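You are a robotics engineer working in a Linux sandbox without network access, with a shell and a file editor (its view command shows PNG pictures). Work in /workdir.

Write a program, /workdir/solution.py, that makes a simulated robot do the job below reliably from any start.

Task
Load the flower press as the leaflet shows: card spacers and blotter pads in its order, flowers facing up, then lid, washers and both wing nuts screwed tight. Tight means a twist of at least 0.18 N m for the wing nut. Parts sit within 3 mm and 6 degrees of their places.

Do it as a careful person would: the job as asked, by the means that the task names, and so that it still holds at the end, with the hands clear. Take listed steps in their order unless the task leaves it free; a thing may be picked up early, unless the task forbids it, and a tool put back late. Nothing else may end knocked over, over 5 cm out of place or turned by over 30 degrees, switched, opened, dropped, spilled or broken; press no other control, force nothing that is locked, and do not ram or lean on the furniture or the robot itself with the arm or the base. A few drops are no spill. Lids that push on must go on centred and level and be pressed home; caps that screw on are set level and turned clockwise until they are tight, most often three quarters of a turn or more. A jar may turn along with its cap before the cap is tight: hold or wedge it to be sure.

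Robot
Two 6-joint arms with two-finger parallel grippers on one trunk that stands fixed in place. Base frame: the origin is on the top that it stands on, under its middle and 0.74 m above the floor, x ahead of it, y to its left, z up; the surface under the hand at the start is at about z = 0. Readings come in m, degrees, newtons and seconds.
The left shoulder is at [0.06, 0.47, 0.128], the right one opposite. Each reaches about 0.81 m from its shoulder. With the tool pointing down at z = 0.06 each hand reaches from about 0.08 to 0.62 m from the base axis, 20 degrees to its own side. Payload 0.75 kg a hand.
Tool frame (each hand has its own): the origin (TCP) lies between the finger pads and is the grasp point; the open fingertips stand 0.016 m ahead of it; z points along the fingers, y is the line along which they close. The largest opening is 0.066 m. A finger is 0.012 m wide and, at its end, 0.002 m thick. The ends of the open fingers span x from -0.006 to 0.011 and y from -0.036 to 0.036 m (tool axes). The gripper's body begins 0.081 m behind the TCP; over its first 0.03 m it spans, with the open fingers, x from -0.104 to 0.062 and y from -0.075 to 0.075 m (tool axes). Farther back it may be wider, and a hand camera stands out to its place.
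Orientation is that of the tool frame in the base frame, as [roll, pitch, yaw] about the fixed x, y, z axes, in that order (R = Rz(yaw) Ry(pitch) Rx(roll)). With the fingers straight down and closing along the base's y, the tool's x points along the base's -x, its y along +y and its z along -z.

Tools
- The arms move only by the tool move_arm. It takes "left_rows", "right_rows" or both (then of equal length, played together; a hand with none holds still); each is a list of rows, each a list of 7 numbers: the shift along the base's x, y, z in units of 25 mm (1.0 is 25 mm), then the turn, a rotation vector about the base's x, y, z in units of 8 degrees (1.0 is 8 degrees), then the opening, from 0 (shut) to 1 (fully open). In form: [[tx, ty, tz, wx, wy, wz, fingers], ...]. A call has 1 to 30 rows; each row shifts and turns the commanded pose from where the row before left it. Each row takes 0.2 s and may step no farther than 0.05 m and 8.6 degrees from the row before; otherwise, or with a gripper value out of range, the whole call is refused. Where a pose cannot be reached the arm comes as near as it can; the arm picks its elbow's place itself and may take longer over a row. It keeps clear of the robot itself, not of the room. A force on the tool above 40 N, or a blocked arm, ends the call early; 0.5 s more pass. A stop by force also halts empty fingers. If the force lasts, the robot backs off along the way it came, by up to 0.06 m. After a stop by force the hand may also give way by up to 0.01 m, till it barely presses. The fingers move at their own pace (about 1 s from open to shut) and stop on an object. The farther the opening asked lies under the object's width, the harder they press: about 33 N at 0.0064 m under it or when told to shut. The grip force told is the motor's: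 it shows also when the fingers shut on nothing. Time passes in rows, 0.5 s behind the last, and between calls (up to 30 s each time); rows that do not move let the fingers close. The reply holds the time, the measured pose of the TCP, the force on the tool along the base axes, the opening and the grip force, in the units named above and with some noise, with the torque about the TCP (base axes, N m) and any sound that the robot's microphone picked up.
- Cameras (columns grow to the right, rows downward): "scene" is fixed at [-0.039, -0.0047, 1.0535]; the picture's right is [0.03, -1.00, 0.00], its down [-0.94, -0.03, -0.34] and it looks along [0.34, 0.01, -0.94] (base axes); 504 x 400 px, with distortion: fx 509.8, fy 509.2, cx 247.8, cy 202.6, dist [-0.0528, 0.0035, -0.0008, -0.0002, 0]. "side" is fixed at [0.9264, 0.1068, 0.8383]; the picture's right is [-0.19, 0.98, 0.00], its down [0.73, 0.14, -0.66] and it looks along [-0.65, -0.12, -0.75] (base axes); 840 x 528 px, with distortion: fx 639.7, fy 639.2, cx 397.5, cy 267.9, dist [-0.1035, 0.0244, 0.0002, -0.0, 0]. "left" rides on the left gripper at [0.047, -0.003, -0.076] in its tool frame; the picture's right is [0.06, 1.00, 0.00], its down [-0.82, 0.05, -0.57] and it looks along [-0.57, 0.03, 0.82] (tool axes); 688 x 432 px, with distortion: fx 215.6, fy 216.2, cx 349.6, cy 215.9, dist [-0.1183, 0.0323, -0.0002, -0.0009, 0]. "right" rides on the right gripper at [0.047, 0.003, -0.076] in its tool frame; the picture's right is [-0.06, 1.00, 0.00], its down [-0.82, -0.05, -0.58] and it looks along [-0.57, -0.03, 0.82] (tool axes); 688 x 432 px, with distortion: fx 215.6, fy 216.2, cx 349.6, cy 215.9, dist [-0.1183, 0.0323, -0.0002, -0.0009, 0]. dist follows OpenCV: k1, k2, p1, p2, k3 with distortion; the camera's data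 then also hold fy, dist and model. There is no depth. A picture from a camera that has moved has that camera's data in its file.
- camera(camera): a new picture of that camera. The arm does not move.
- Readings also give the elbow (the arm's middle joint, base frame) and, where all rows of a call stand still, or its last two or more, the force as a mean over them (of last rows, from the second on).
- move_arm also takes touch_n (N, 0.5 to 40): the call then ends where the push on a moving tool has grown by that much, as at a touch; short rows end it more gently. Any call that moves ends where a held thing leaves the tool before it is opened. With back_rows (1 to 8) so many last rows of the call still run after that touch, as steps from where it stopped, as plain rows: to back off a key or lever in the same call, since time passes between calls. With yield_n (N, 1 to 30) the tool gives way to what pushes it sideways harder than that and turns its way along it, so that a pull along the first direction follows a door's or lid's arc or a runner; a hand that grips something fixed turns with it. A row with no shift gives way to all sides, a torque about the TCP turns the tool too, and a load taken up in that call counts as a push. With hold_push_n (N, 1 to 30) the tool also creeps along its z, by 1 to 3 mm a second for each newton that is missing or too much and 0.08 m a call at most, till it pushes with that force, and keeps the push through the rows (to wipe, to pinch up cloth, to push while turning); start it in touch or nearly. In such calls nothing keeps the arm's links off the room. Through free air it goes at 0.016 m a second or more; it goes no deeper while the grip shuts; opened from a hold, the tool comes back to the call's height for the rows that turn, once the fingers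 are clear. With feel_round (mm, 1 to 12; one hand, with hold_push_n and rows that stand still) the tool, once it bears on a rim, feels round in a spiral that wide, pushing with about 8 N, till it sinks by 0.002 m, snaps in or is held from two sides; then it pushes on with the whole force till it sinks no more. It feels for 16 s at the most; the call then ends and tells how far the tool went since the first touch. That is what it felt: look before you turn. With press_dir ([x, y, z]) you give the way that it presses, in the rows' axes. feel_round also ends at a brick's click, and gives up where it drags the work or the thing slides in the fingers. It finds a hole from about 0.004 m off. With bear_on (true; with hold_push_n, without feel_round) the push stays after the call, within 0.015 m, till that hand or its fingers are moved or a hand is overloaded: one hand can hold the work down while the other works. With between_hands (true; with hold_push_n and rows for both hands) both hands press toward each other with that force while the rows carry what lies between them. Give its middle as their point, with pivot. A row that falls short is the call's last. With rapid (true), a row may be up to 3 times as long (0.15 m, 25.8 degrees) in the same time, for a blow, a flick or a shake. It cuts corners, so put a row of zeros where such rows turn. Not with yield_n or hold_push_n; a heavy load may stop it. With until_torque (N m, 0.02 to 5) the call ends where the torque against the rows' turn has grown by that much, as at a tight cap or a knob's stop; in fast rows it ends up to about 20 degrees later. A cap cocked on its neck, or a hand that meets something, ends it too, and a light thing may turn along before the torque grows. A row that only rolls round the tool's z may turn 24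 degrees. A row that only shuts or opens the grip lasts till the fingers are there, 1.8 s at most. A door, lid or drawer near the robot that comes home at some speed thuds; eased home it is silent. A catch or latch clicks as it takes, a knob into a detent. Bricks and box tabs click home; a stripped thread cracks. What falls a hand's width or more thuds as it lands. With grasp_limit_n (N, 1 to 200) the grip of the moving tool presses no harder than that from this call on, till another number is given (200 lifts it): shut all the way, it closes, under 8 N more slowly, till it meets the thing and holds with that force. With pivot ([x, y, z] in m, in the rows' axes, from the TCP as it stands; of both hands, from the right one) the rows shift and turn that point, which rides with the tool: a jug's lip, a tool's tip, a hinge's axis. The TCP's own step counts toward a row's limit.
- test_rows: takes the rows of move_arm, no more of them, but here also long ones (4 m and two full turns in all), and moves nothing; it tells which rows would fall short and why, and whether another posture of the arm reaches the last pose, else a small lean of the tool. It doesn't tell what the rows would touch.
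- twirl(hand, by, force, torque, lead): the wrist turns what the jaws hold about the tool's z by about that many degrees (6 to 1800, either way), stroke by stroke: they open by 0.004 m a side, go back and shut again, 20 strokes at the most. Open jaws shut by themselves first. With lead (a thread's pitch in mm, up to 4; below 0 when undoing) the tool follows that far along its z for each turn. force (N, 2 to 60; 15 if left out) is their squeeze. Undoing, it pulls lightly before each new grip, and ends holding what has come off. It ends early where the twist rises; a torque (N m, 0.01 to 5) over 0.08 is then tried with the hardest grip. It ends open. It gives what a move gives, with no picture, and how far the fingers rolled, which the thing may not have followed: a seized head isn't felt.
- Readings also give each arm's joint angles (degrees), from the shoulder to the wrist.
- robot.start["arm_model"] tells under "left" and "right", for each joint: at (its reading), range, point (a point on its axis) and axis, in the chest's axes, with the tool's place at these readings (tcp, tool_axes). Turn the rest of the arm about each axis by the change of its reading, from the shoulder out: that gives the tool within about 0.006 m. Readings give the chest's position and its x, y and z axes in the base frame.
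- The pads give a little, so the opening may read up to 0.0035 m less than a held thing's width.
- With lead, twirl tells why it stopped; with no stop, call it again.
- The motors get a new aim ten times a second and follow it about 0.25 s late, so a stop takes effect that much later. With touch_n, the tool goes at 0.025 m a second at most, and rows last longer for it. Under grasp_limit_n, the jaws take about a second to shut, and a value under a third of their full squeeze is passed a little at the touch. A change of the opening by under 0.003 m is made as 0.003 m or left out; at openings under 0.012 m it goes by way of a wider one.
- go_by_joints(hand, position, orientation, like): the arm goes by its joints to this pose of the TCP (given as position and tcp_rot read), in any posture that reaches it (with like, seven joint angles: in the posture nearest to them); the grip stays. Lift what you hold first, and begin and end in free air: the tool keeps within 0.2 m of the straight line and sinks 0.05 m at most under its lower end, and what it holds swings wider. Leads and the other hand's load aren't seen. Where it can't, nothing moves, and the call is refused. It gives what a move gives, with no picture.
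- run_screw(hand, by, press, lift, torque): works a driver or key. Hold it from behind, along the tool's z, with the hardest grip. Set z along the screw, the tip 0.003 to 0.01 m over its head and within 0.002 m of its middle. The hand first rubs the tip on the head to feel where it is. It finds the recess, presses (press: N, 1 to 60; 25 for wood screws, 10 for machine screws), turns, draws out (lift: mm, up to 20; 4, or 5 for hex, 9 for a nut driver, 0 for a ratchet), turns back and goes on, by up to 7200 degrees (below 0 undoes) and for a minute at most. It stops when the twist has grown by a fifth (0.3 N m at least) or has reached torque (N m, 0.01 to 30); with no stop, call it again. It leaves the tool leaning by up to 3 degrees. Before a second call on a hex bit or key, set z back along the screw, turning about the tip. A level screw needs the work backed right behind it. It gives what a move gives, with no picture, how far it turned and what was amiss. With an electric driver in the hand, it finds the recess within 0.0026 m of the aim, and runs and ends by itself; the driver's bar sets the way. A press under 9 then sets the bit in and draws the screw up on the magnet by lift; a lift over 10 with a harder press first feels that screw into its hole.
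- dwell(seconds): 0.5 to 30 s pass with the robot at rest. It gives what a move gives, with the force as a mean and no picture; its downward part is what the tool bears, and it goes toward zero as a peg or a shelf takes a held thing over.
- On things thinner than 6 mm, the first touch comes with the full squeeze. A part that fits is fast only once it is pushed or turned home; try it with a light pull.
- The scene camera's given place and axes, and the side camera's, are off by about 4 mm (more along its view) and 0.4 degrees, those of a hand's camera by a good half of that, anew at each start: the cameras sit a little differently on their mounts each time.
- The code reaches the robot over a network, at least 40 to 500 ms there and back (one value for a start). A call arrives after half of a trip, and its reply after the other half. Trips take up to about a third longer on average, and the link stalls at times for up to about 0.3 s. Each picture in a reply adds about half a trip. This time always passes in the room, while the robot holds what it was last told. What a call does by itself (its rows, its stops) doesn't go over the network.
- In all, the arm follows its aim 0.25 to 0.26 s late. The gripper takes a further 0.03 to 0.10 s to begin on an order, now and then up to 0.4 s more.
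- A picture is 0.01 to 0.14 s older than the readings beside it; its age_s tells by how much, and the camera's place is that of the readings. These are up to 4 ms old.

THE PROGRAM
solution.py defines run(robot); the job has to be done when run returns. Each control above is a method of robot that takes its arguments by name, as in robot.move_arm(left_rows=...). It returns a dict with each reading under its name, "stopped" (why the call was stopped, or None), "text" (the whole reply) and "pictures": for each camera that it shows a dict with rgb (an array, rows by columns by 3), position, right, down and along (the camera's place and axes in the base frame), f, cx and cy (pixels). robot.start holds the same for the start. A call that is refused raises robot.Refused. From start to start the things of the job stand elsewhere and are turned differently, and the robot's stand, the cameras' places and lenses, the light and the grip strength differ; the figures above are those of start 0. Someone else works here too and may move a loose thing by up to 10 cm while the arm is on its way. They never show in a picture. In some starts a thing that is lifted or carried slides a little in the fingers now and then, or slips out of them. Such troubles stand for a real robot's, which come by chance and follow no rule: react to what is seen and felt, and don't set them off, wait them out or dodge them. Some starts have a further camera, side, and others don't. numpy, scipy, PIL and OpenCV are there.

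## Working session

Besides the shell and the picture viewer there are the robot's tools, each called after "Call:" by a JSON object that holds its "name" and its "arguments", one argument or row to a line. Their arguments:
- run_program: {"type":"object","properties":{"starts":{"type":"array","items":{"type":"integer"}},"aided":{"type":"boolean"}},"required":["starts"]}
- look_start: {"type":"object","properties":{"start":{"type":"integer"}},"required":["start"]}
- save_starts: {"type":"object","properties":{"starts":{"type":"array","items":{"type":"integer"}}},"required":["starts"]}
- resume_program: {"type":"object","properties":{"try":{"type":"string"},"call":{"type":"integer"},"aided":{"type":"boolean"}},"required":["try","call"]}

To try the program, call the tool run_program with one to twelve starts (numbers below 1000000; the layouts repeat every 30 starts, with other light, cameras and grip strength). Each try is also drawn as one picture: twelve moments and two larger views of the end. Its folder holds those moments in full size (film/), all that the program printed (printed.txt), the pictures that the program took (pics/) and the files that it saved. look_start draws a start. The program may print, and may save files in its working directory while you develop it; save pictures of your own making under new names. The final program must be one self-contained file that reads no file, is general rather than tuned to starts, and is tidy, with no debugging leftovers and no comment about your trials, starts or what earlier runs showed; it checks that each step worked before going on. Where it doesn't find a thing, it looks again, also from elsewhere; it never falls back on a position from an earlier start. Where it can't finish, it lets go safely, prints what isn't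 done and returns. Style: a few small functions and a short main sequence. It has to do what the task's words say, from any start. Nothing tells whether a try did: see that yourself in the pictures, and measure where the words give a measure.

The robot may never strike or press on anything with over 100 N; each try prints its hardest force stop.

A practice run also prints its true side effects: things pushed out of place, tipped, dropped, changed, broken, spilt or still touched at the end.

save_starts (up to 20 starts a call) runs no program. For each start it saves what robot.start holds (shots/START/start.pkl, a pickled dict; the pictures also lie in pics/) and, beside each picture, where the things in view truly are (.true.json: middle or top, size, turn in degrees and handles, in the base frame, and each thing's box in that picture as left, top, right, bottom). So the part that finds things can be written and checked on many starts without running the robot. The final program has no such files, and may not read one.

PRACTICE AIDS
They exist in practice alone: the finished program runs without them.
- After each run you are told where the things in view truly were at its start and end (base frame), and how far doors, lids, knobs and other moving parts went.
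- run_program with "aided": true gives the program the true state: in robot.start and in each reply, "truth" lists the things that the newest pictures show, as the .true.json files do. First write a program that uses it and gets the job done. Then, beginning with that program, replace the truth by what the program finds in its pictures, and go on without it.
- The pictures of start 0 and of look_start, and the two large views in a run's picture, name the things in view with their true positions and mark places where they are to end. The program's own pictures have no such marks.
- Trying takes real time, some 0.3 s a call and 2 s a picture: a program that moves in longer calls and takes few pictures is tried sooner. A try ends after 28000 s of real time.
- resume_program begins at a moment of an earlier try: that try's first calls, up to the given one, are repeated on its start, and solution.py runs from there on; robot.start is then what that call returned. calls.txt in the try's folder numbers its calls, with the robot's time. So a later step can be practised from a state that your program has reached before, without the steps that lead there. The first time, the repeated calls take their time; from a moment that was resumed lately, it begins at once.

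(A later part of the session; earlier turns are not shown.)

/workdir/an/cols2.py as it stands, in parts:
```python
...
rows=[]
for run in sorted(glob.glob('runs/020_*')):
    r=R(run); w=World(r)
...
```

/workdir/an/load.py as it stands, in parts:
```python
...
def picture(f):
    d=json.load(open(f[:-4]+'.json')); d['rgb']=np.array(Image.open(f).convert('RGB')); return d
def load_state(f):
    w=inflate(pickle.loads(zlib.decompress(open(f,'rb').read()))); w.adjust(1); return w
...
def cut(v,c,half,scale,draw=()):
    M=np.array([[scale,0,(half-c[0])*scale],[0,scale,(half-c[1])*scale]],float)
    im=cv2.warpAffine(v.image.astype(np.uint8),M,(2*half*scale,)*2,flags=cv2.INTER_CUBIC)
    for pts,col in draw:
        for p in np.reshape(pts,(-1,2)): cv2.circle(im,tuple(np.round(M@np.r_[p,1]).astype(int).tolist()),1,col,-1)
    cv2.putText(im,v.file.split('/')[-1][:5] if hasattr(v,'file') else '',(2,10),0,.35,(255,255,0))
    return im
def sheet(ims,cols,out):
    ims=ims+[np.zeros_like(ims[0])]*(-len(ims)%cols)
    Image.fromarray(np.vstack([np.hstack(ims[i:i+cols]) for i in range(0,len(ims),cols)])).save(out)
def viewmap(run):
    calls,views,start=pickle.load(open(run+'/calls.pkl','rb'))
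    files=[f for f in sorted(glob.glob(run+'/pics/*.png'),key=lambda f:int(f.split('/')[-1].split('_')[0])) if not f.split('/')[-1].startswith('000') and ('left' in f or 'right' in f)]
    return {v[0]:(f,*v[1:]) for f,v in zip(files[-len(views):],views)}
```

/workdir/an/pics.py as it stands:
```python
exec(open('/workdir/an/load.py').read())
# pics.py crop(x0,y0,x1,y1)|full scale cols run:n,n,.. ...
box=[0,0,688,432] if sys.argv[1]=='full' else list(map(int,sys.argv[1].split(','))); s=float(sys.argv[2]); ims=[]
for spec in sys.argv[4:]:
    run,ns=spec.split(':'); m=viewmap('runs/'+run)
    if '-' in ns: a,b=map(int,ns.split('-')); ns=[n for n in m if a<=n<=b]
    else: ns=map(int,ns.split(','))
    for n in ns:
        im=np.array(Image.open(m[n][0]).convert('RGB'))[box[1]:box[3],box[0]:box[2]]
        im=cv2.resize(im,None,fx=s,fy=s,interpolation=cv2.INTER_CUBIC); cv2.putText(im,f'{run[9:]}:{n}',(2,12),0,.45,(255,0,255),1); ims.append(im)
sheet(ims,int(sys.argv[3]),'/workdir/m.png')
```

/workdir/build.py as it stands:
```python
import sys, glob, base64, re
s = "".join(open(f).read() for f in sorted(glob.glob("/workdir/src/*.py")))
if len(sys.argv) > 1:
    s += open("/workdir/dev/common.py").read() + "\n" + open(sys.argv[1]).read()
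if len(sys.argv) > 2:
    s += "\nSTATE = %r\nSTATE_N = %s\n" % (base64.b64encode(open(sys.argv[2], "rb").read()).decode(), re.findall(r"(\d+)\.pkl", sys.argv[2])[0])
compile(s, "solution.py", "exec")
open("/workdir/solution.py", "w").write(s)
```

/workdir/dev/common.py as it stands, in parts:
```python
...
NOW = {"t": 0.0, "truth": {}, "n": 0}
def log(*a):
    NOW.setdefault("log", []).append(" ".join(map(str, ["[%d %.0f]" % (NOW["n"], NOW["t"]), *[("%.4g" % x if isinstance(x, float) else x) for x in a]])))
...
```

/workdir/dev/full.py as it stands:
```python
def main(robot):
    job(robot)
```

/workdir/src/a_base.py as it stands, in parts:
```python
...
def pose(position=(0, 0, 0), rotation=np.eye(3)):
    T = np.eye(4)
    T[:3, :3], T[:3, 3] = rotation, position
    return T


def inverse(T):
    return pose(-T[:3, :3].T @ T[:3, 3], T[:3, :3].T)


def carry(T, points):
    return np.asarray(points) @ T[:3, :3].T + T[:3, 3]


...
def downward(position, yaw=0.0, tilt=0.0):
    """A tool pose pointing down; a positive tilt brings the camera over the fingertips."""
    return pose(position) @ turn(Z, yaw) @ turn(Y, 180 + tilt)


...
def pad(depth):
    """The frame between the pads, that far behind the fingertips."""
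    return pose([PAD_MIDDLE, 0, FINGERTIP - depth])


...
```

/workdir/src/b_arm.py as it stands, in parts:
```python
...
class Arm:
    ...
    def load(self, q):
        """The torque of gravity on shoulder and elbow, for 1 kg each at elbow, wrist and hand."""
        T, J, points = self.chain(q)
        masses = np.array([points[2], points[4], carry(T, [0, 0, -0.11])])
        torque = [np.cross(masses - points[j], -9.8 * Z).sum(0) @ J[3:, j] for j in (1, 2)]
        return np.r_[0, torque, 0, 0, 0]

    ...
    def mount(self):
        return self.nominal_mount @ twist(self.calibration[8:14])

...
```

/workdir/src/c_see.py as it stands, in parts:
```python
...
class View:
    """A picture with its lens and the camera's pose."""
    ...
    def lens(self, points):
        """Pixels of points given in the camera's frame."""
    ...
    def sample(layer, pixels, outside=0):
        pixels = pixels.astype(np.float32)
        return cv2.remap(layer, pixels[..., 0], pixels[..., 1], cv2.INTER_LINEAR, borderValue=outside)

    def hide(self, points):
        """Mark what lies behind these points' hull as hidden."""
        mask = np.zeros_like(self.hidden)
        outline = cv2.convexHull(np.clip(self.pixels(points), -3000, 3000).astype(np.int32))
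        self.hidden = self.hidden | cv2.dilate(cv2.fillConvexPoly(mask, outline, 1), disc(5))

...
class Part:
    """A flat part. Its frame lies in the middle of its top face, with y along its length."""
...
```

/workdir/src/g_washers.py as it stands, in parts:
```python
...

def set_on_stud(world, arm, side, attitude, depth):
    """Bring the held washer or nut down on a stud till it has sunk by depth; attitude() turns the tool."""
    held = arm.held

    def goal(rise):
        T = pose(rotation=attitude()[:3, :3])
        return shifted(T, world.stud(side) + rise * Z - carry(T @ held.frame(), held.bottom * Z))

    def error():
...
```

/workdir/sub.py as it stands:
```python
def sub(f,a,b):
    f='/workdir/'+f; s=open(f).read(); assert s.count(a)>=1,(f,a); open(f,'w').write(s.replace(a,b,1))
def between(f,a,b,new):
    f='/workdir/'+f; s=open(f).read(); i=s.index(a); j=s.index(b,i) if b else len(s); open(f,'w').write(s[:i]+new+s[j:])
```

View /workdir/m.png

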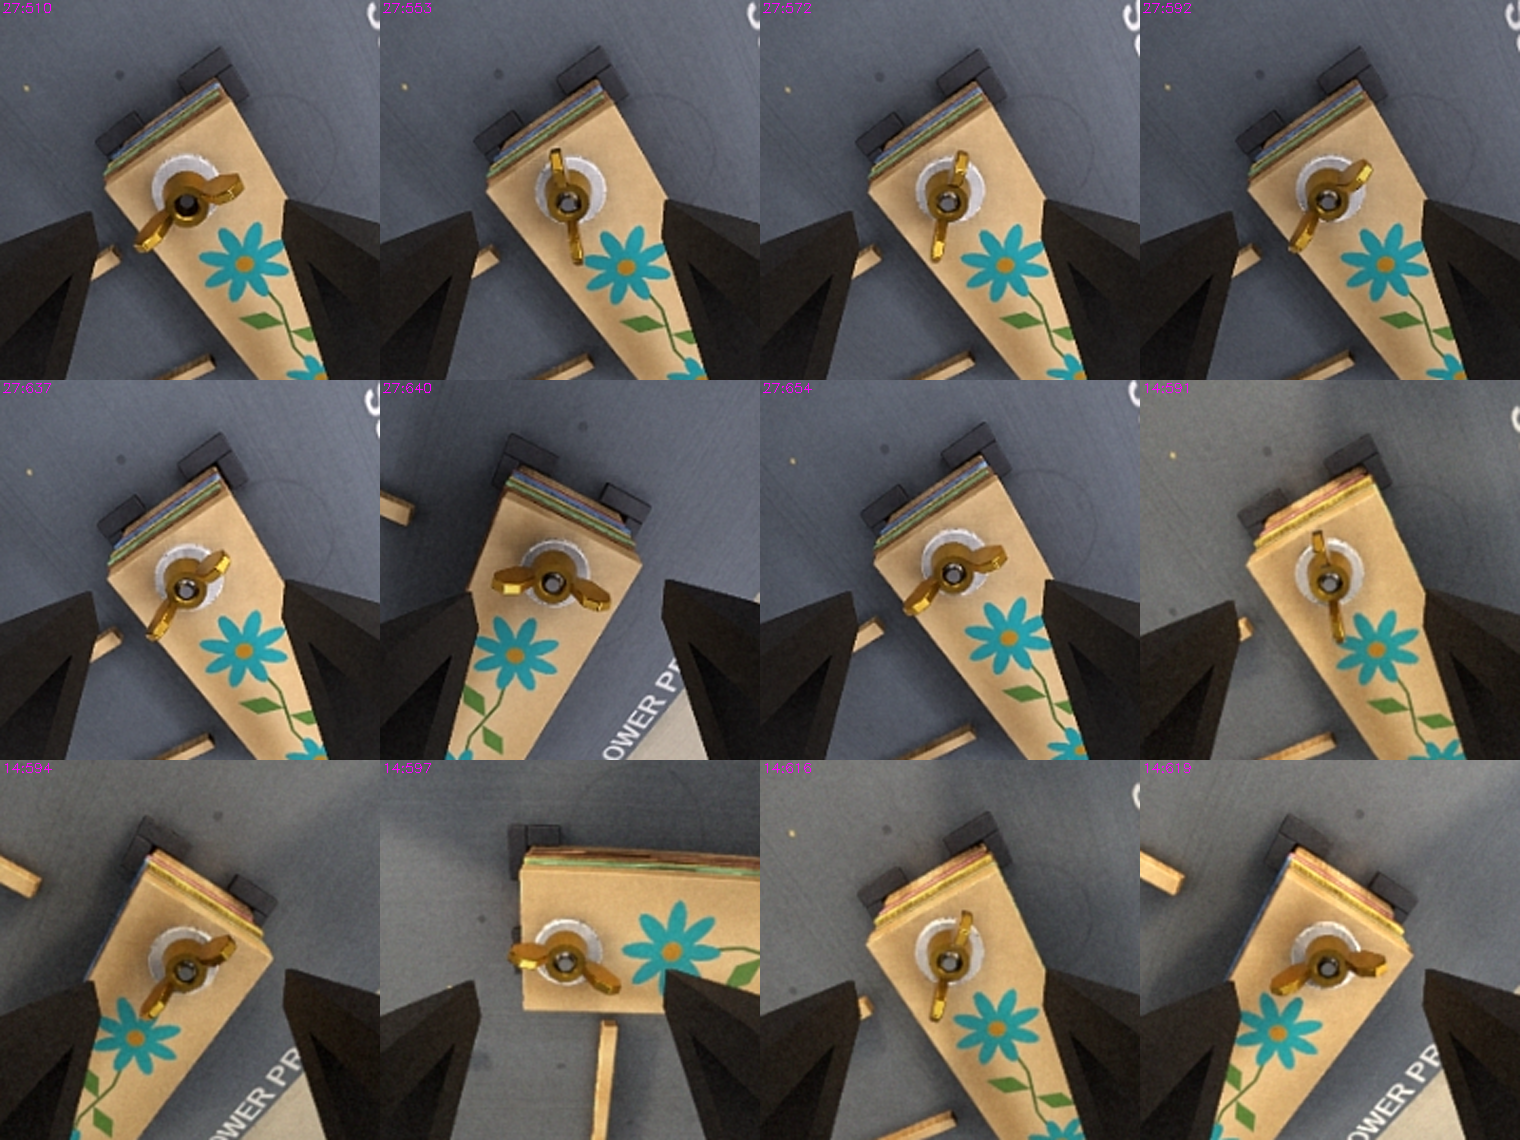

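```bash
cd /workdir; sed -n '/STEP stack_washer/,/STEP nut_order/p' runs/020_start14/log.txt | cut -c1-200 | head -60; python3 an/pics.py 244,100,444,260 1.5 5 020_start14:355-412 020_start17:350-360 020_start9:320-331
```

```text
[351 509] STEP stack_washer (1,)
[351 509] grasp washer left yaw 90 lean 15 [362.8  196.21  31.77] 0.018
[360 523] gripped washer 0.0209 24.6 [ 0.32 -0.01 -0.1  -1.49  0.48  2.1 ]
[364 528] held washer 0.70 [ -0.88  -0.7   -1.11 103.84 -10.67   0.02]
[367 532] SETBACK stack_washer (1,) the left hand has lost its hold
[375 545] grasp washer left yaw 90 lean 15 [363.76 195.4   35.82] 0.018
[384 560] gripped washer 0.0209 24.9 [-0.51  0.54  0.15  4.66 -3.71  0.16]
[388 565] SETBACK stack_washer (1,) the left hand has lost its hold
[396 578] grasp washer left yaw 90 lean 15 [365.64 198.31  31.86] 0.018
[405 594] gripped washer 0.0205 25.1 [-1.09  0.46 -0.26  6.57  3.23 -1.72]
[409 599] held washer 0.90 [  0.56  -0.13  -0.36 218.9    0.88   0.06]
[412 603] SETBACK stack_washer (1,) the left hand has lost its hold
[420 616] grasp washer left yaw 90 lean 15 [366.74 197.49  35.82] 0.018
[429 631] gripped washer 0.0207 25 [-0.69 -1.66 -0.32 -1.98 -1.28  4.57]
[433 637] held washer 0.86 [ -0.18   0.22  -2.92 178.67   2.17   0.22]
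[436 641] held washer 0.81 [  -0.2     0.08   -1.53 -104.27    3.62   -0.21]
[437 645] hover [-1.14  0.4  -0.97]
[438 648] hover [ 1.41  0.2  -3.86]
[439 650] hover [ 0.1   0.04 -1.42]
[440 653] hover [ 0.04  1.4  -3.47]
[441 656] hover [ 2.25 -0.77 -3.58]
[442 658] peck [ 0.77 -0.15  5.71] [-0.3 -0.3  0.7]
[447 663] placed washer [-0.1  -0.16  0.16  0.27  0.09 -0.53]
[447 663] STEP stack_washer (-1,)
[447 663] grasp washer right yaw -90 lean 15 [ 358.61 -109.18   31.69] 0.018
[457 683] gripped washer 0.0209 24.9 [-0.19  1.11  0.59  0.61 -2.05 -1.46]
[461 688] held washer 0.76 [  0.17   0.42   1.28 -94.71   8.26  -0.03]
[464 692] held washer 0.71 [ 0.05 -0.19 -0.46 51.01  3.77 -0.02]
[465 696] hover [-0.84 -2.85 -4.48]
[466 699] hover [-0.55 -0.27 -3.65]
[467 701] peck [-0.23 -0.74  6.1 ] [-0.5  0.6  1.5]
[472 706] placed washer [ 0.18 -0.03  0.1  -0.23  0.03  6.13]
[472 706] STEP nut_order ()
```

View /workdir/m.png

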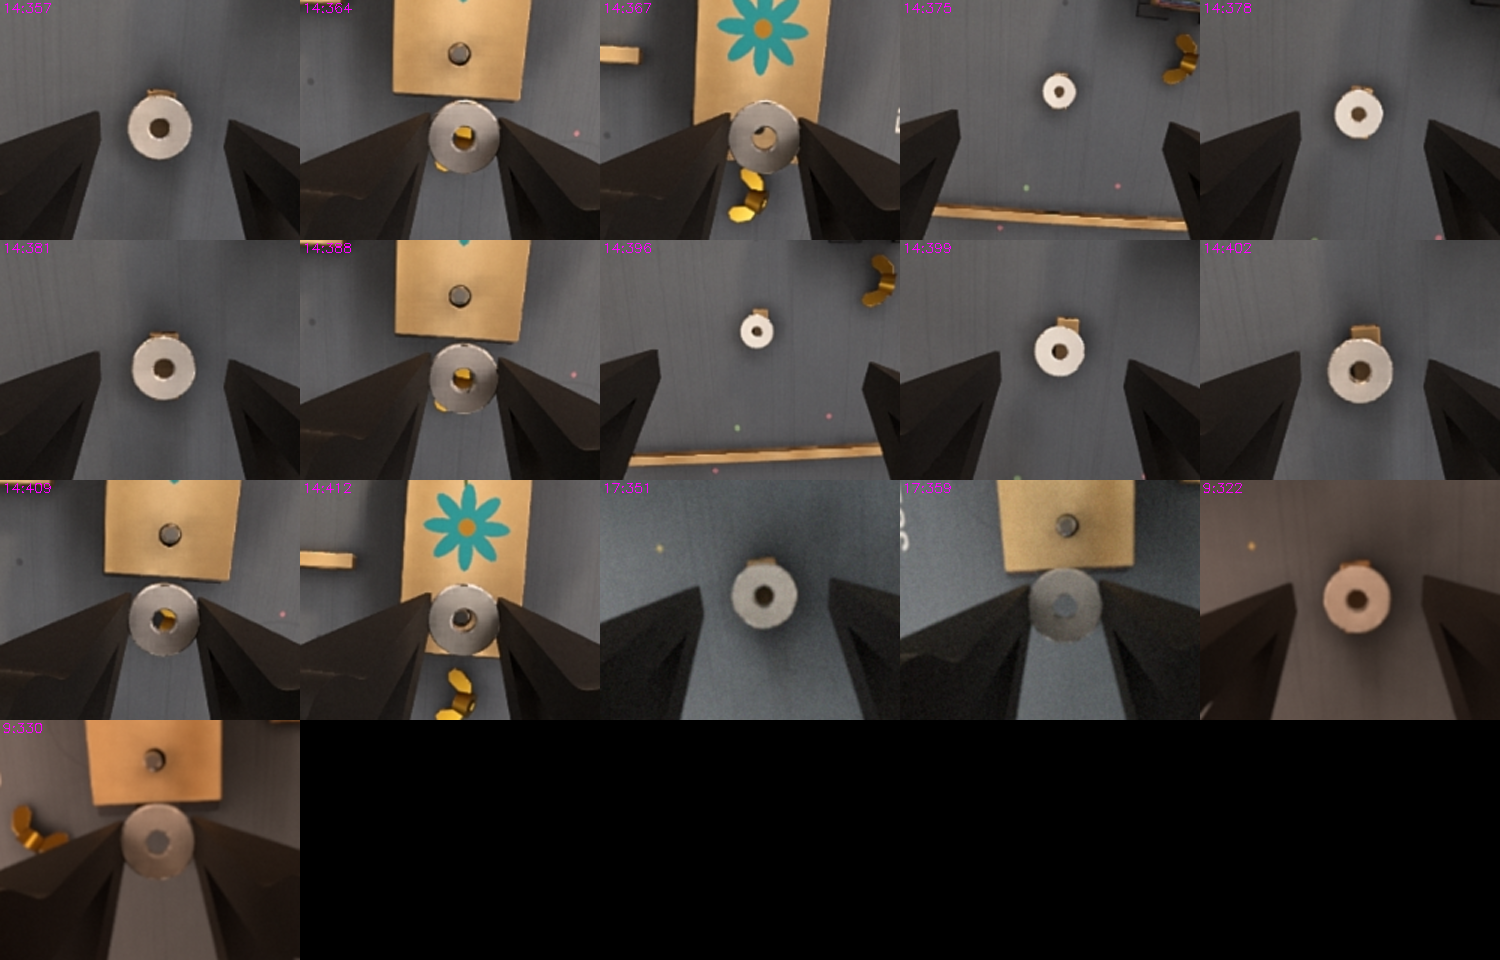

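```bash
cd /workdir; python3 - <<'E'
from sub import *
sub('src/g_washers.py','def set_on_stud(','''class HeldWasher(Held):
    """A washer between the fingers, which shade it so that only its outline tells."""

    def measure(self, view):
        part, eye = self.part, inverse(self.relative)[:3, 3]
        walled = ((eye - part.points) * part.normals).sum(1) > 0
        outline = part.points - np.outer(walled, part.thickness * Z)
        steps = np.arange(-0.005, 0.005, 0.0002)
        shifts = np.array([[x, y, 0] for x in steps for y in steps])
        inner, outer = (view.lens(carry(self.relative, shifts[:, None] + outline + offset * part.normals))
                        for offset in (-0.0005, 0.0005))
        change = (view.sample(view.colour, inner) - view.sample(view.colour, outer)) * [1, 1, 0.4]
        contrast = np.sqrt(np.linalg.norm(change, axis=2).clip(0, 0.4)).mean(1)
        log("held washer", contrast.max(), np.median(contrast), shifts[contrast.argmax()] * 1e3)
        self.relative = self.relative @ pose(shifts[contrast.argmax()])
        view.hide(carry(view.pose @ self.relative, outline))
        return True


def set_on_stud(''')
E
python3 build.py dev/full.py; cat > an/washer.py <<'E'
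exec(open('/workdir/an/load.py').read())
import re
ims=[]
for run in sorted(glob.glob('runs/020_*')):
    fs=glob.glob(run+'/state_stack_washer*.pkl')
    if not fs: continue
    w=load_state(fs[0]); m=viewmap(run); lines=open(run+'/log.txt').read().splitlines(); c=0
    for i,l in enumerate(lines):
        if 'gripped washer' in l and c<2:
            n=int(l[1:].split()[0]); g=[x for x in lines[:i] if 'grasp washer' in x][-1]; lean=float(g.split('lean')[1].split()[0]); c+=1
            for k in [k for k in m if n<k<n+9][:2]:
                f,name,q,P,b=m[k]; a=w.arms[name=='right']; a.q=q; v=View(picture(f),a); v.file=f
                part=Part('washer',pose([0,0,.002])); T=downward([0,0,0],90,lean)@inverse(pad(.005))
                h=HeldWasher.__new__(HeldWasher); h.part=part; h.relative=inverse(T@a.mount())@part.pose
                h.measure(v); print(run,k,NOW['log'][-1])
                ims.append(cut(v,v.lens(h.relative[:3,3]),40,3,[(v.lens(carry(h.relative,part.points)),(255,0,0))]))
sheet(ims,6,'m.png')
E
python3 an/washer.py
```

```text
runs/020_start14 364 [0 0] held washer 0.51 0.2237 [-0.6 -0.4  0. ]
runs/020_start14 367 [0 0] held washer 0.4484 0.2078 [-0.6 -0.2  0. ]
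runs/020_start14 388 [0 0] held washer 0.4575 0.2223 [-0.4  0.6  0. ]
runs/020_start17 359 [0 0] held washer 0.3709 0.1866 [-0.2  0.2  0. ]
runs/020_start17 382 [0 0] held washer 0.3622 0.1845 [-0.2 -0.6  0. ]
runs/020_start17 385 [0 0] held washer 0.4044 0.2008 [-0.2 -0.4  0. ]
runs/020_start27 357 [0 0] held washer 0.4389 0.1985 [-0.2  0.4  0. ]
runs/020_start27 360 [0 0] held washer 0.4633 0.2008 [-0.2  0.6  0. ]
runs/020_start27 382 [0 0] held washer 0.4626 0.1985 [-0.6 -1.2  0. ]
runs/020_start27 385 [0 0] held washer 0.4551 0.1961 [-0.4 -1.2  0. ]
runs/020_start3 539 [0 0] held washer 0.4347 0.2149 [-0.   0.6  0. ]
runs/020_start3 542 [0 0] held washer 0.4319 0.1983 [-0.   0.8  0. ]
runs/020_start3 576 [0 0] held washer 0.5231 0.2476 [-1.   0.4  0. ]
runs/020_start4 364 [0 0] held washer 0.4088 0.1912 [-0.   0.4  0. ]
runs/020_start4 367 [0 0] held washer 0.4307 0.1876 [-0.   0.4  0. ]
runs/020_start4 396 [0 0] held washer 0.5113 0.2315 [-0.2  0.6  0. ]
runs/020_start4 399 [0 0] held washer 0.4338 0.2192 [-0.4  0.6  0. ]
runs/020_start5 349 [0 0] held washer 0.4263 0.2019 [ 0.2 -0.   0. ]
runs/020_start5 352 [0 0] held washer 0.4276 0.1884 [0.2 0.4 0. ]
runs/020_start5 375 [0 0] held washer 0.4118 0.1934 [-0.6 -0.   0. ]
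runs/020_start5 378 [0 0] held washer 0.4089 0.1948 [-0.6  0.2  0. ]
runs/020_start9 330 [0 0] held washer 0.4217 0.1808 [-0.  -0.2  0. ]
runs/020_start9 351 [0 0] held washer 0.3821 0.1864 [-0.   0.2  0. ]
runs/020_start9 354 [0 0] held washer 0.4131 0.2064 [-0.   0.4  0. ]
```

View /workdir/m.png

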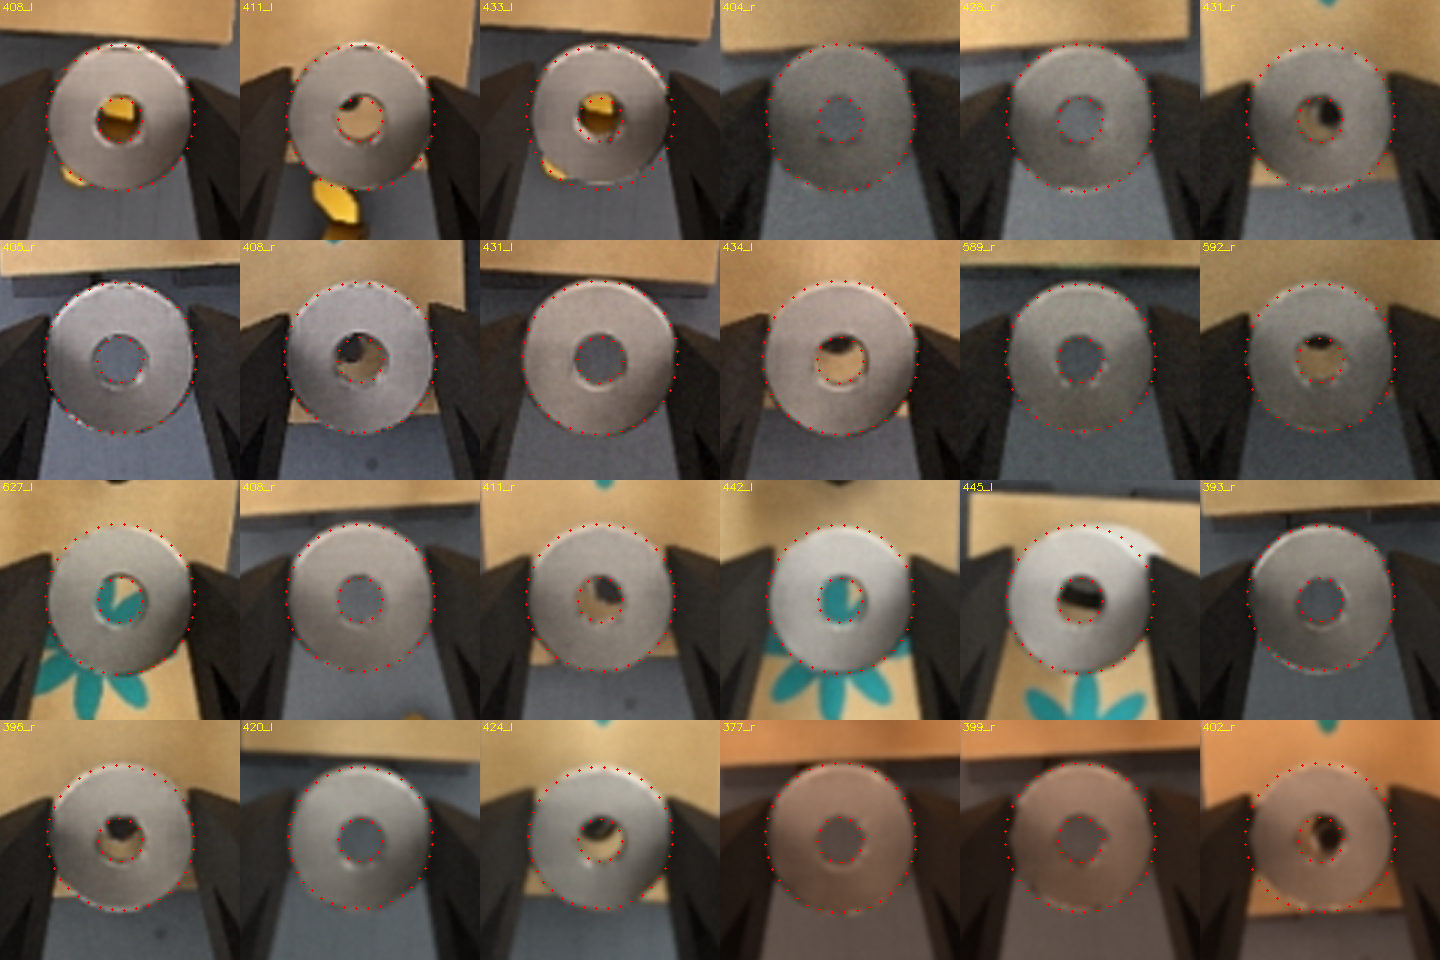

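```bash
cd /workdir; sed -n '/STEP stack_washer/,/STEP nut_order/p' runs/020_start4/log.txt | cut -c1-200 | head -70; python3 an/pics.py 194,40,494,260 1.0 5 020_start4:367-470 020_start3:545-580
```

```text
[350 539] STEP stack_washer (-1,)
[350 539] grasp washer right yaw -90 lean 15 [ 419.56 -203.96   31.69] 0.018
[359 553] gripped washer 0.0207 33.1 [ 0.54 -0.41  0.25 -2.78  0.5  -0.63]
[364 559] held washer 0.67 [  -0.56    0.19   -1.8  -154.14   -4.02    0.3 ]
[367 564] held washer 0.83 [   0.16    0.78   -3.59 -336.52   -3.38    1.47]
[368 568] hover [-0.05  0.57 -1.4 ]
[369 570] hover [-0.06 -0.27 -3.  ]
[370 573] peck [-0.31 -0.13  5.82] [0.2 0.1 3.3]
[375 578] SETBACK stack_washer (-1,) the washer is not where it should be
[382 587] grasp washer left yaw 90 lean 25 [416.16 103.3   30.81] 0.018
[392 616] gripped washer 0.0207 32.7 [ 0.22  0.76 -0.06 -1.53 -3.03  4.37]
[396 622] held washer 0.74 [ -0.65   0.16  -1.12  -8.8  -13.78   0.57]
[399 627] held washer 0.69 [  0.08  -0.07  -0.98 -49.76 -16.67   0.17]
[399 627] SETBACK stack_washer (-1,) the left hand cannot reach [ 0.34 -0.12  0.1 ]
[407 643] grasp washer left yaw 90 lean 25 [416.35 102.79  30.75] 0.018
[417 673] gripped washer 0.0202 32.9 [-0.69  0.87 -0.86  0.97  0.61 -0.84]
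[421 680] held washer 0.81 [  0.18   0.2   -0.07 145.06  -9.63  -0.88]
[424 684] held washer 0.73 [ 0.17 -0.2   0.47 42.3  -0.26  0.24]
[425 689] hover [ 0.42 -0.01 -3.91]
[426 691] peck [ 0.34 -0.12  7.09] [ 0.1 -1.9  1.7]
[431 696] placed washer [-0.2   0.33  0.26 -0.44  0.06  0.53]
[431 696] STEP stack_washer (1,)
[450 732] grasp washer right yaw -90 lean 5 [ 340.23 -194.7    26.7 ] 0.018
[465 764] gripped washer 0.0202 32.6 [ 0.95 -1.26 -1.13 -3.94  1.72  3.89]
[469 770] SETBACK stack_washer (1,) the right hand has lost its hold
[477 785] grasp washer right yaw -90 lean 5 [ 341.28 -191.36   26.69] 0.018
[486 807] gripped washer 0.0194 33.3 [ 0.62 -0.93 -0.91 -2.99 -2.27 -0.59]
[490 812] held washer 0.86 [  -0.8     0.35   -0.15 -166.99    0.31    0.02]
[493 818] SETBACK stack_washer (1,) the right hand has lost its hold
[501 834] grasp washer right yaw -90 lean 15 [ 340.22 -192.51   31.78] 0.018
[510 863] gripped washer 0 25 [ 0.28 -0.37 -0.42 -6.34 -1.9  -3.06]
[510 863] SETBACK stack_washer (1,) the fingers have missed the washer
[516 871] grasp washer right yaw -90 lean 5 [ 341.63 -192.46   26.72] 0.018
[525 893] gripped washer 0.0199 33 [ 1.61 -1.3  -1.13  0.85 -1.36  2.14]
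[529 899] SETBACK stack_washer (1,) the right hand has lost its hold
[537 914] grasp washer right yaw -90 lean 5 [ 341.27 -188.89   26.68] 0.018
[546 935] gripped washer 0.0205 33.2 [ 1.4   0.32 -1.03  1.09 -1.64 -5.81]
[550 940] SETBACK stack_washer (1,) the right hand has lost its hold
[558 956] grasp washer right yaw -90 lean 5 [ 339.81 -186.69   26.69] 0.018
[567 976] gripped washer 0.0204 33.4 [ 0.13 -0.81 -0.92 -0.76 -2.34  2.47]
[571 982] held washer 0.75 [  -0.2     1.15    1.32 -103.88   -2.2     0.17]
[574 986] SETBACK stack_washer (1,) the right hand has lost its hold
```

View /workdir/m.png

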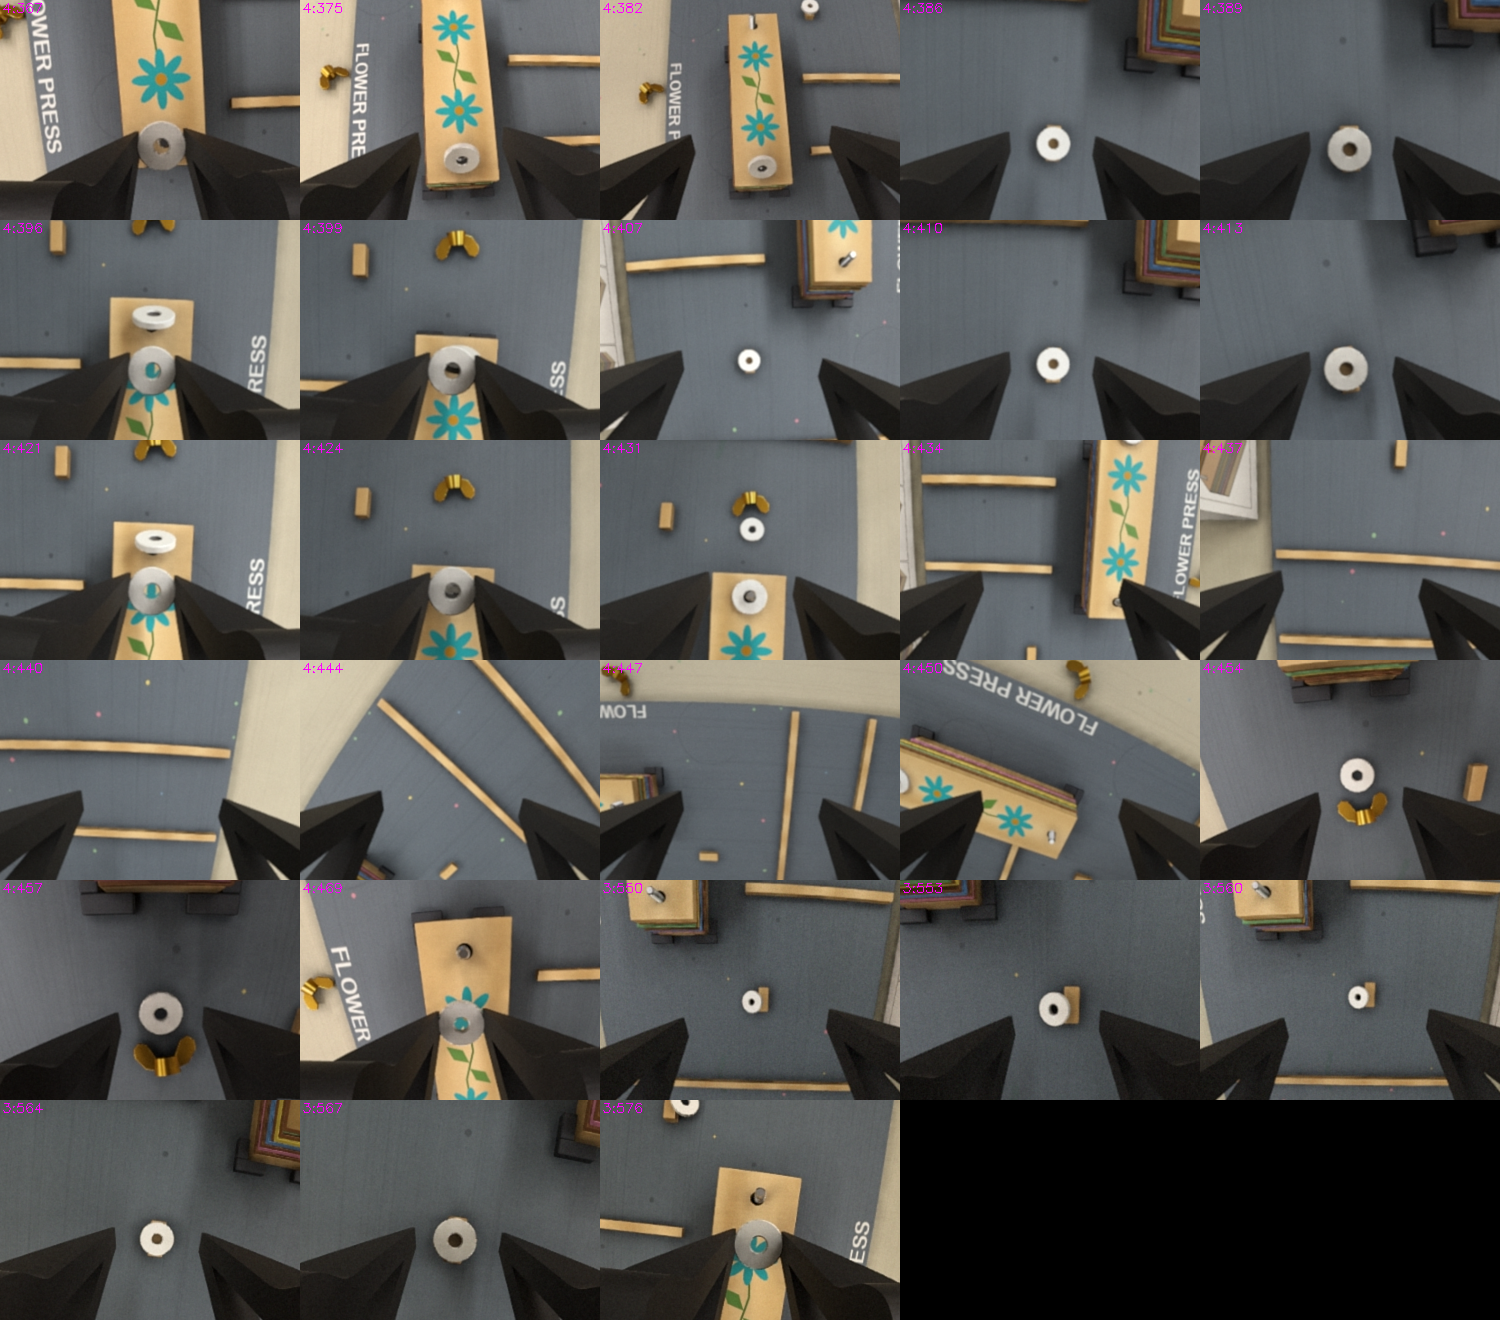

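```bash
cd /workdir; sed -n '/^\[17[0-9]/,/^\[24[0-9]/p' runs/020_start21/log.txt | cut -c1-200 | head -50; python3 an/pics.py full 0.56 4 020_start21:176-240
```

```text
[170 299] held card 0.90 [-2.88  0.63  0.58 -7.4   4.42 -7.1 ]
[173 304] held card 0.95 [-0.13 -0.13  0.08  3.42  5.54 -1.42]
[181 315] aligned [ 0.06 -0.68 -0.76 -2.37 -0.04  1.42]
[184 318] held card 0.94 [ 0.03  0.14  0.31 11.39  3.48  0.06]
[184 318] entered [-0.83  2.68 -6.35  3.9   1.3  -5.1 ]
[187 321] held card 1.00 [-0.   -0.11 -0.12  1.29  0.82 -0.26]
[194 331] aligned [-0.29  0.33 -0.34  0.25 -4.   -2.42]
[197 334] held card 0.97 [-0.02  0.05  0.39 13.09 -1.77  0.76]
[197 334] entered [-0.52  1.54 -6.54 -0.11  5.58 -2.23]
[200 337] held card 0.94 [-0.02 -0.09 -0.07  2.22  4.41 -0.04]
[206 345] aligned [-0.08 -0.36  1.71 -3.99 -2.18 -6.64]
[209 348] held card 1.00 [ 0.03 -0.03  0.23 12.42 -6.48  0.53]
[209 348] entered [-0.61  2.88 -6.25  6.43 11.15 -0.77]
[212 352] held card 0.97 [-0.02  0.15  0.15 -2.59 -2.02 -0.27]
[215 357] aligned [-0.39  0.58 -1.15 -1.03 -1.62 -0.87]
[218 360] held card 0.92 [-0.01 -0.18 -0.07 -3.79 -0.09 -0.7 ]
[218 360] entered [ 0.98  2.8  -5.28 21.7  -6.91 -0.65]
[221 363] held card 0.95 [-0.    0.01 -0.08 -2.28  6.    0.02]
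[223 367] aligned [-0.04  0.31 -0.1   1.19  1.39 -0.82]
[226 370] held card 1.00 [-0.    0.11  0.29 11.54 -4.21  0.5 ]
[226 370] entered [-0.77  1.9  -6.76  2.2   8.8  -1.4 ]
[226 370] SETBACK stack_plate ('card',) the card spacer does not go over the studs
[234 388] SETBACK stack_plate ('card',) there is no room to grasp the card spacer
[240 425] SETBACK stack_plate ('card',) there is no room to grasp the card spacer
```

View /workdir/m.png

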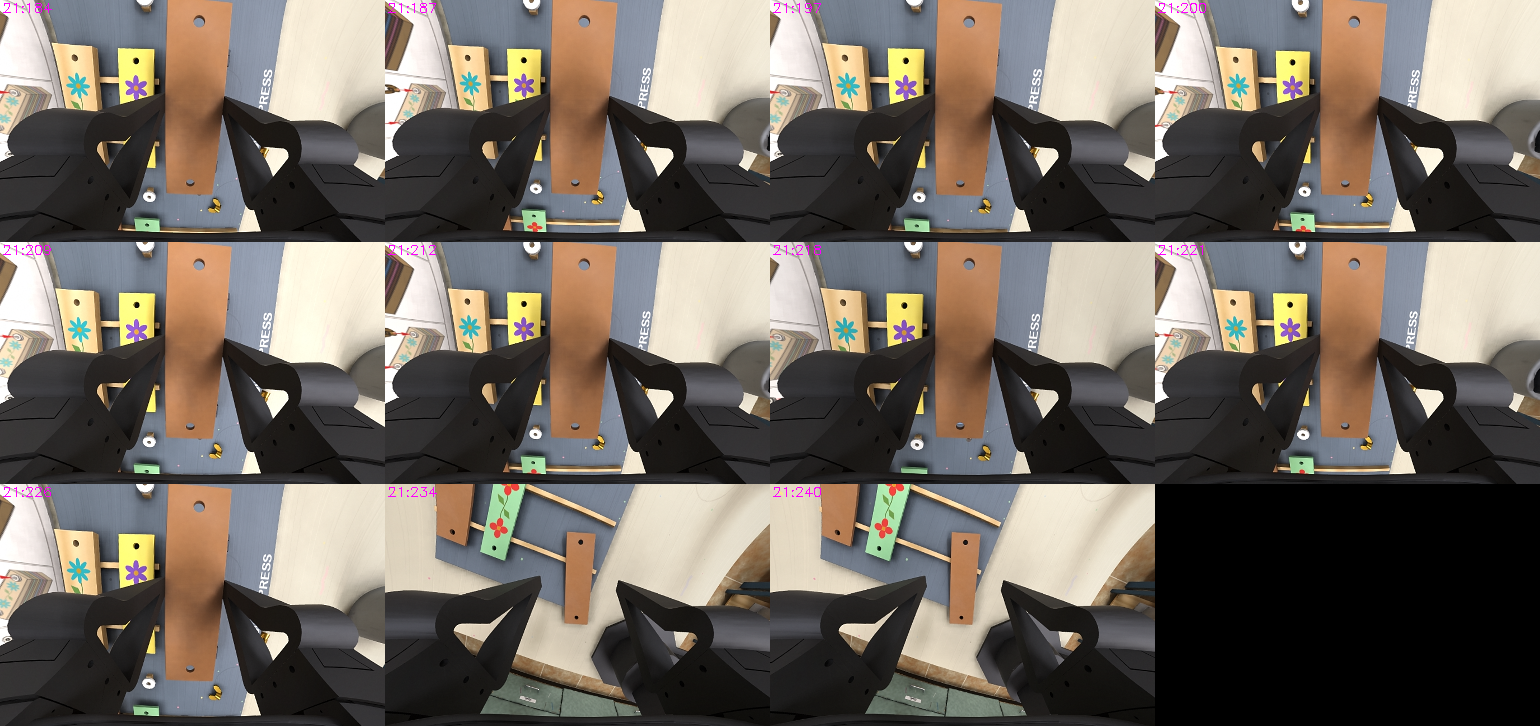

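```bash
cd /workdir; cat > an/tr.py <<'E'
import pickle,sys
calls,_,_=pickle.load(open('runs/'+sys.argv[1]+'/calls.pkl','rb'))
a,b=int(sys.argv[2]),int(sys.argv[3]); n0=int(sys.argv[5]) if len(sys.argv)>5 else 0
for i,(n,k,r) in enumerate(calls):
    if a<=i+1+n0<=b and n=='camera':
        print(i+1+n0,[(t['name'][:7],t['centre'],t['yaw'],t['tilt']) for t in r.get('truth',[]) if eval(sys.argv[4],{'n':t['name'],'c':t['centre']})])
E
python3 an/tr.py 020_start21 135 240 "'base' in n or ('card' in n and (c[2]>.05 or c[1]>.3))"; sed -n '/^\[13[0-9]/,/^\[17[0-9]/p' runs/020_start21/log.txt | cut -c1-200; python3 an/pics.py full 0.75 3 020_start21:137-173
```

```text
135 [('press b', [0.331, -0.004, 0.049], -90.0, 0)]
142 [('press b', [0.331, -0.004, 0.049], -90.0, 0)]
145 [('press b', [0.331, -0.004, 0.049], -90.0, 0)]
151 [('press b', [0.331, -0.004, 0.049], -90.0, 0)]
156 [('press b', [0.331, -0.004, 0.049], -90.0, 0)]
159 [('press b', [0.331, -0.004, 0.049], -90.0, 0)]
162 [('press b', [0.331, -0.004, 0.049], -90.0, 0)]
170 [('card sp', [0.272, 0.013, 0.11], -90.0, 1), ('press b', [0.331, -0.004, 0.049], -90.0, 0)]
173 [('card sp', [0.341, -0.019, 0.102], -90.0, 1), ('press b', [0.331, -0.004, 0.049], -90.0, 0)]
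184 [('card sp', [0.342, -0.022, 0.087], -90.0, 0), ('press b', [0.331, -0.004, 0.049], -90.0, 0)]
187 [('card sp', [0.34, -0.018, 0.101], -90.0, 0), ('press b', [0.33, -0.004, 0.049], -90.0, 0)]
197 [('card sp', [0.341, -0.021, 0.087], -90.0, 0), ('press b', [0.331, -0.004, 0.049], -90.0, 0)]
200 [('card sp', [0.339, -0.021, 0.1], -90.0, 1), ('press b', [0.331, -0.004, 0.049], -90.0, 0)]
209 [('card sp', [0.342, -0.022, 0.087], -90.0, 0), ('press b', [0.331, -0.005, 0.049], -90.0, 0)]
212 [('card sp', [0.341, -0.018, 0.1], -90.0, 0), ('press b', [0.33, -0.004, 0.049], -90.0, 0)]
218 [('card sp', [0.34, -0.023, 0.086], -90.0, 2), ('press b', [0.33, -0.004, 0.049], -90.0, 0)]
221 [('card sp', [0.336, -0.02, 0.1], -90.0, 1), ('press b', [0.33, -0.004, 0.049], -90.0, 0)]
226 [('card sp', [0.342, -0.021, 0.087], -90.0, 0), ('press b', [0.33, -0.005, 0.049], -90.0, 0)]
234 [('card sp', [0.255, 0.359, 0.02], -72.0, 6), ('press b', [0.33, -0.005, 0.049], -90.0, 0)]
240 [('card sp', [0.255, 0.359, 0.02], -72.0, 6), ('press b', [0.33, -0.005, 0.049], -90.0, 0)]
[138 247] gripped blue 0.0468 33.5 [ 0.84  0.75  0.05 -0.02  0.55  5.95]
[142 254] held blue 0.72 [-0.96  0.16 -0.47  6.33 -0.72 -9.89]
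[145 259] held blue 0.97 [-0.04  0.08  0.06 -1.81  0.85  0.02]
[148 264] aligned [-0.24  0.27  0.16  0.72  0.36  0.08]
[151 267] held blue 0.93 [ 0.02  0.1   0.01 -1.    1.45 -0.12]
[151 267] entered [-0.83 -0.14  1.01  3.81 -1.02 -3.84]
[156 275] placed blue [ 0.32 -0.28 -0.1  -3.18 -0.19 -3.25]
[156 275] STEP stack_plate ('card',)
[156 275] grasp card left yaw 89.59 lean 20 [342.49 280.54  29.23] 0.018
[166 292] gripped card 0.0468 32.5 [ 1.45  0.55 -1.43  6.31 -4.17  5.56]
[170 299] held card 0.90 [-2.88  0.63  0.58 -7.4   4.42 -7.1 ]
```

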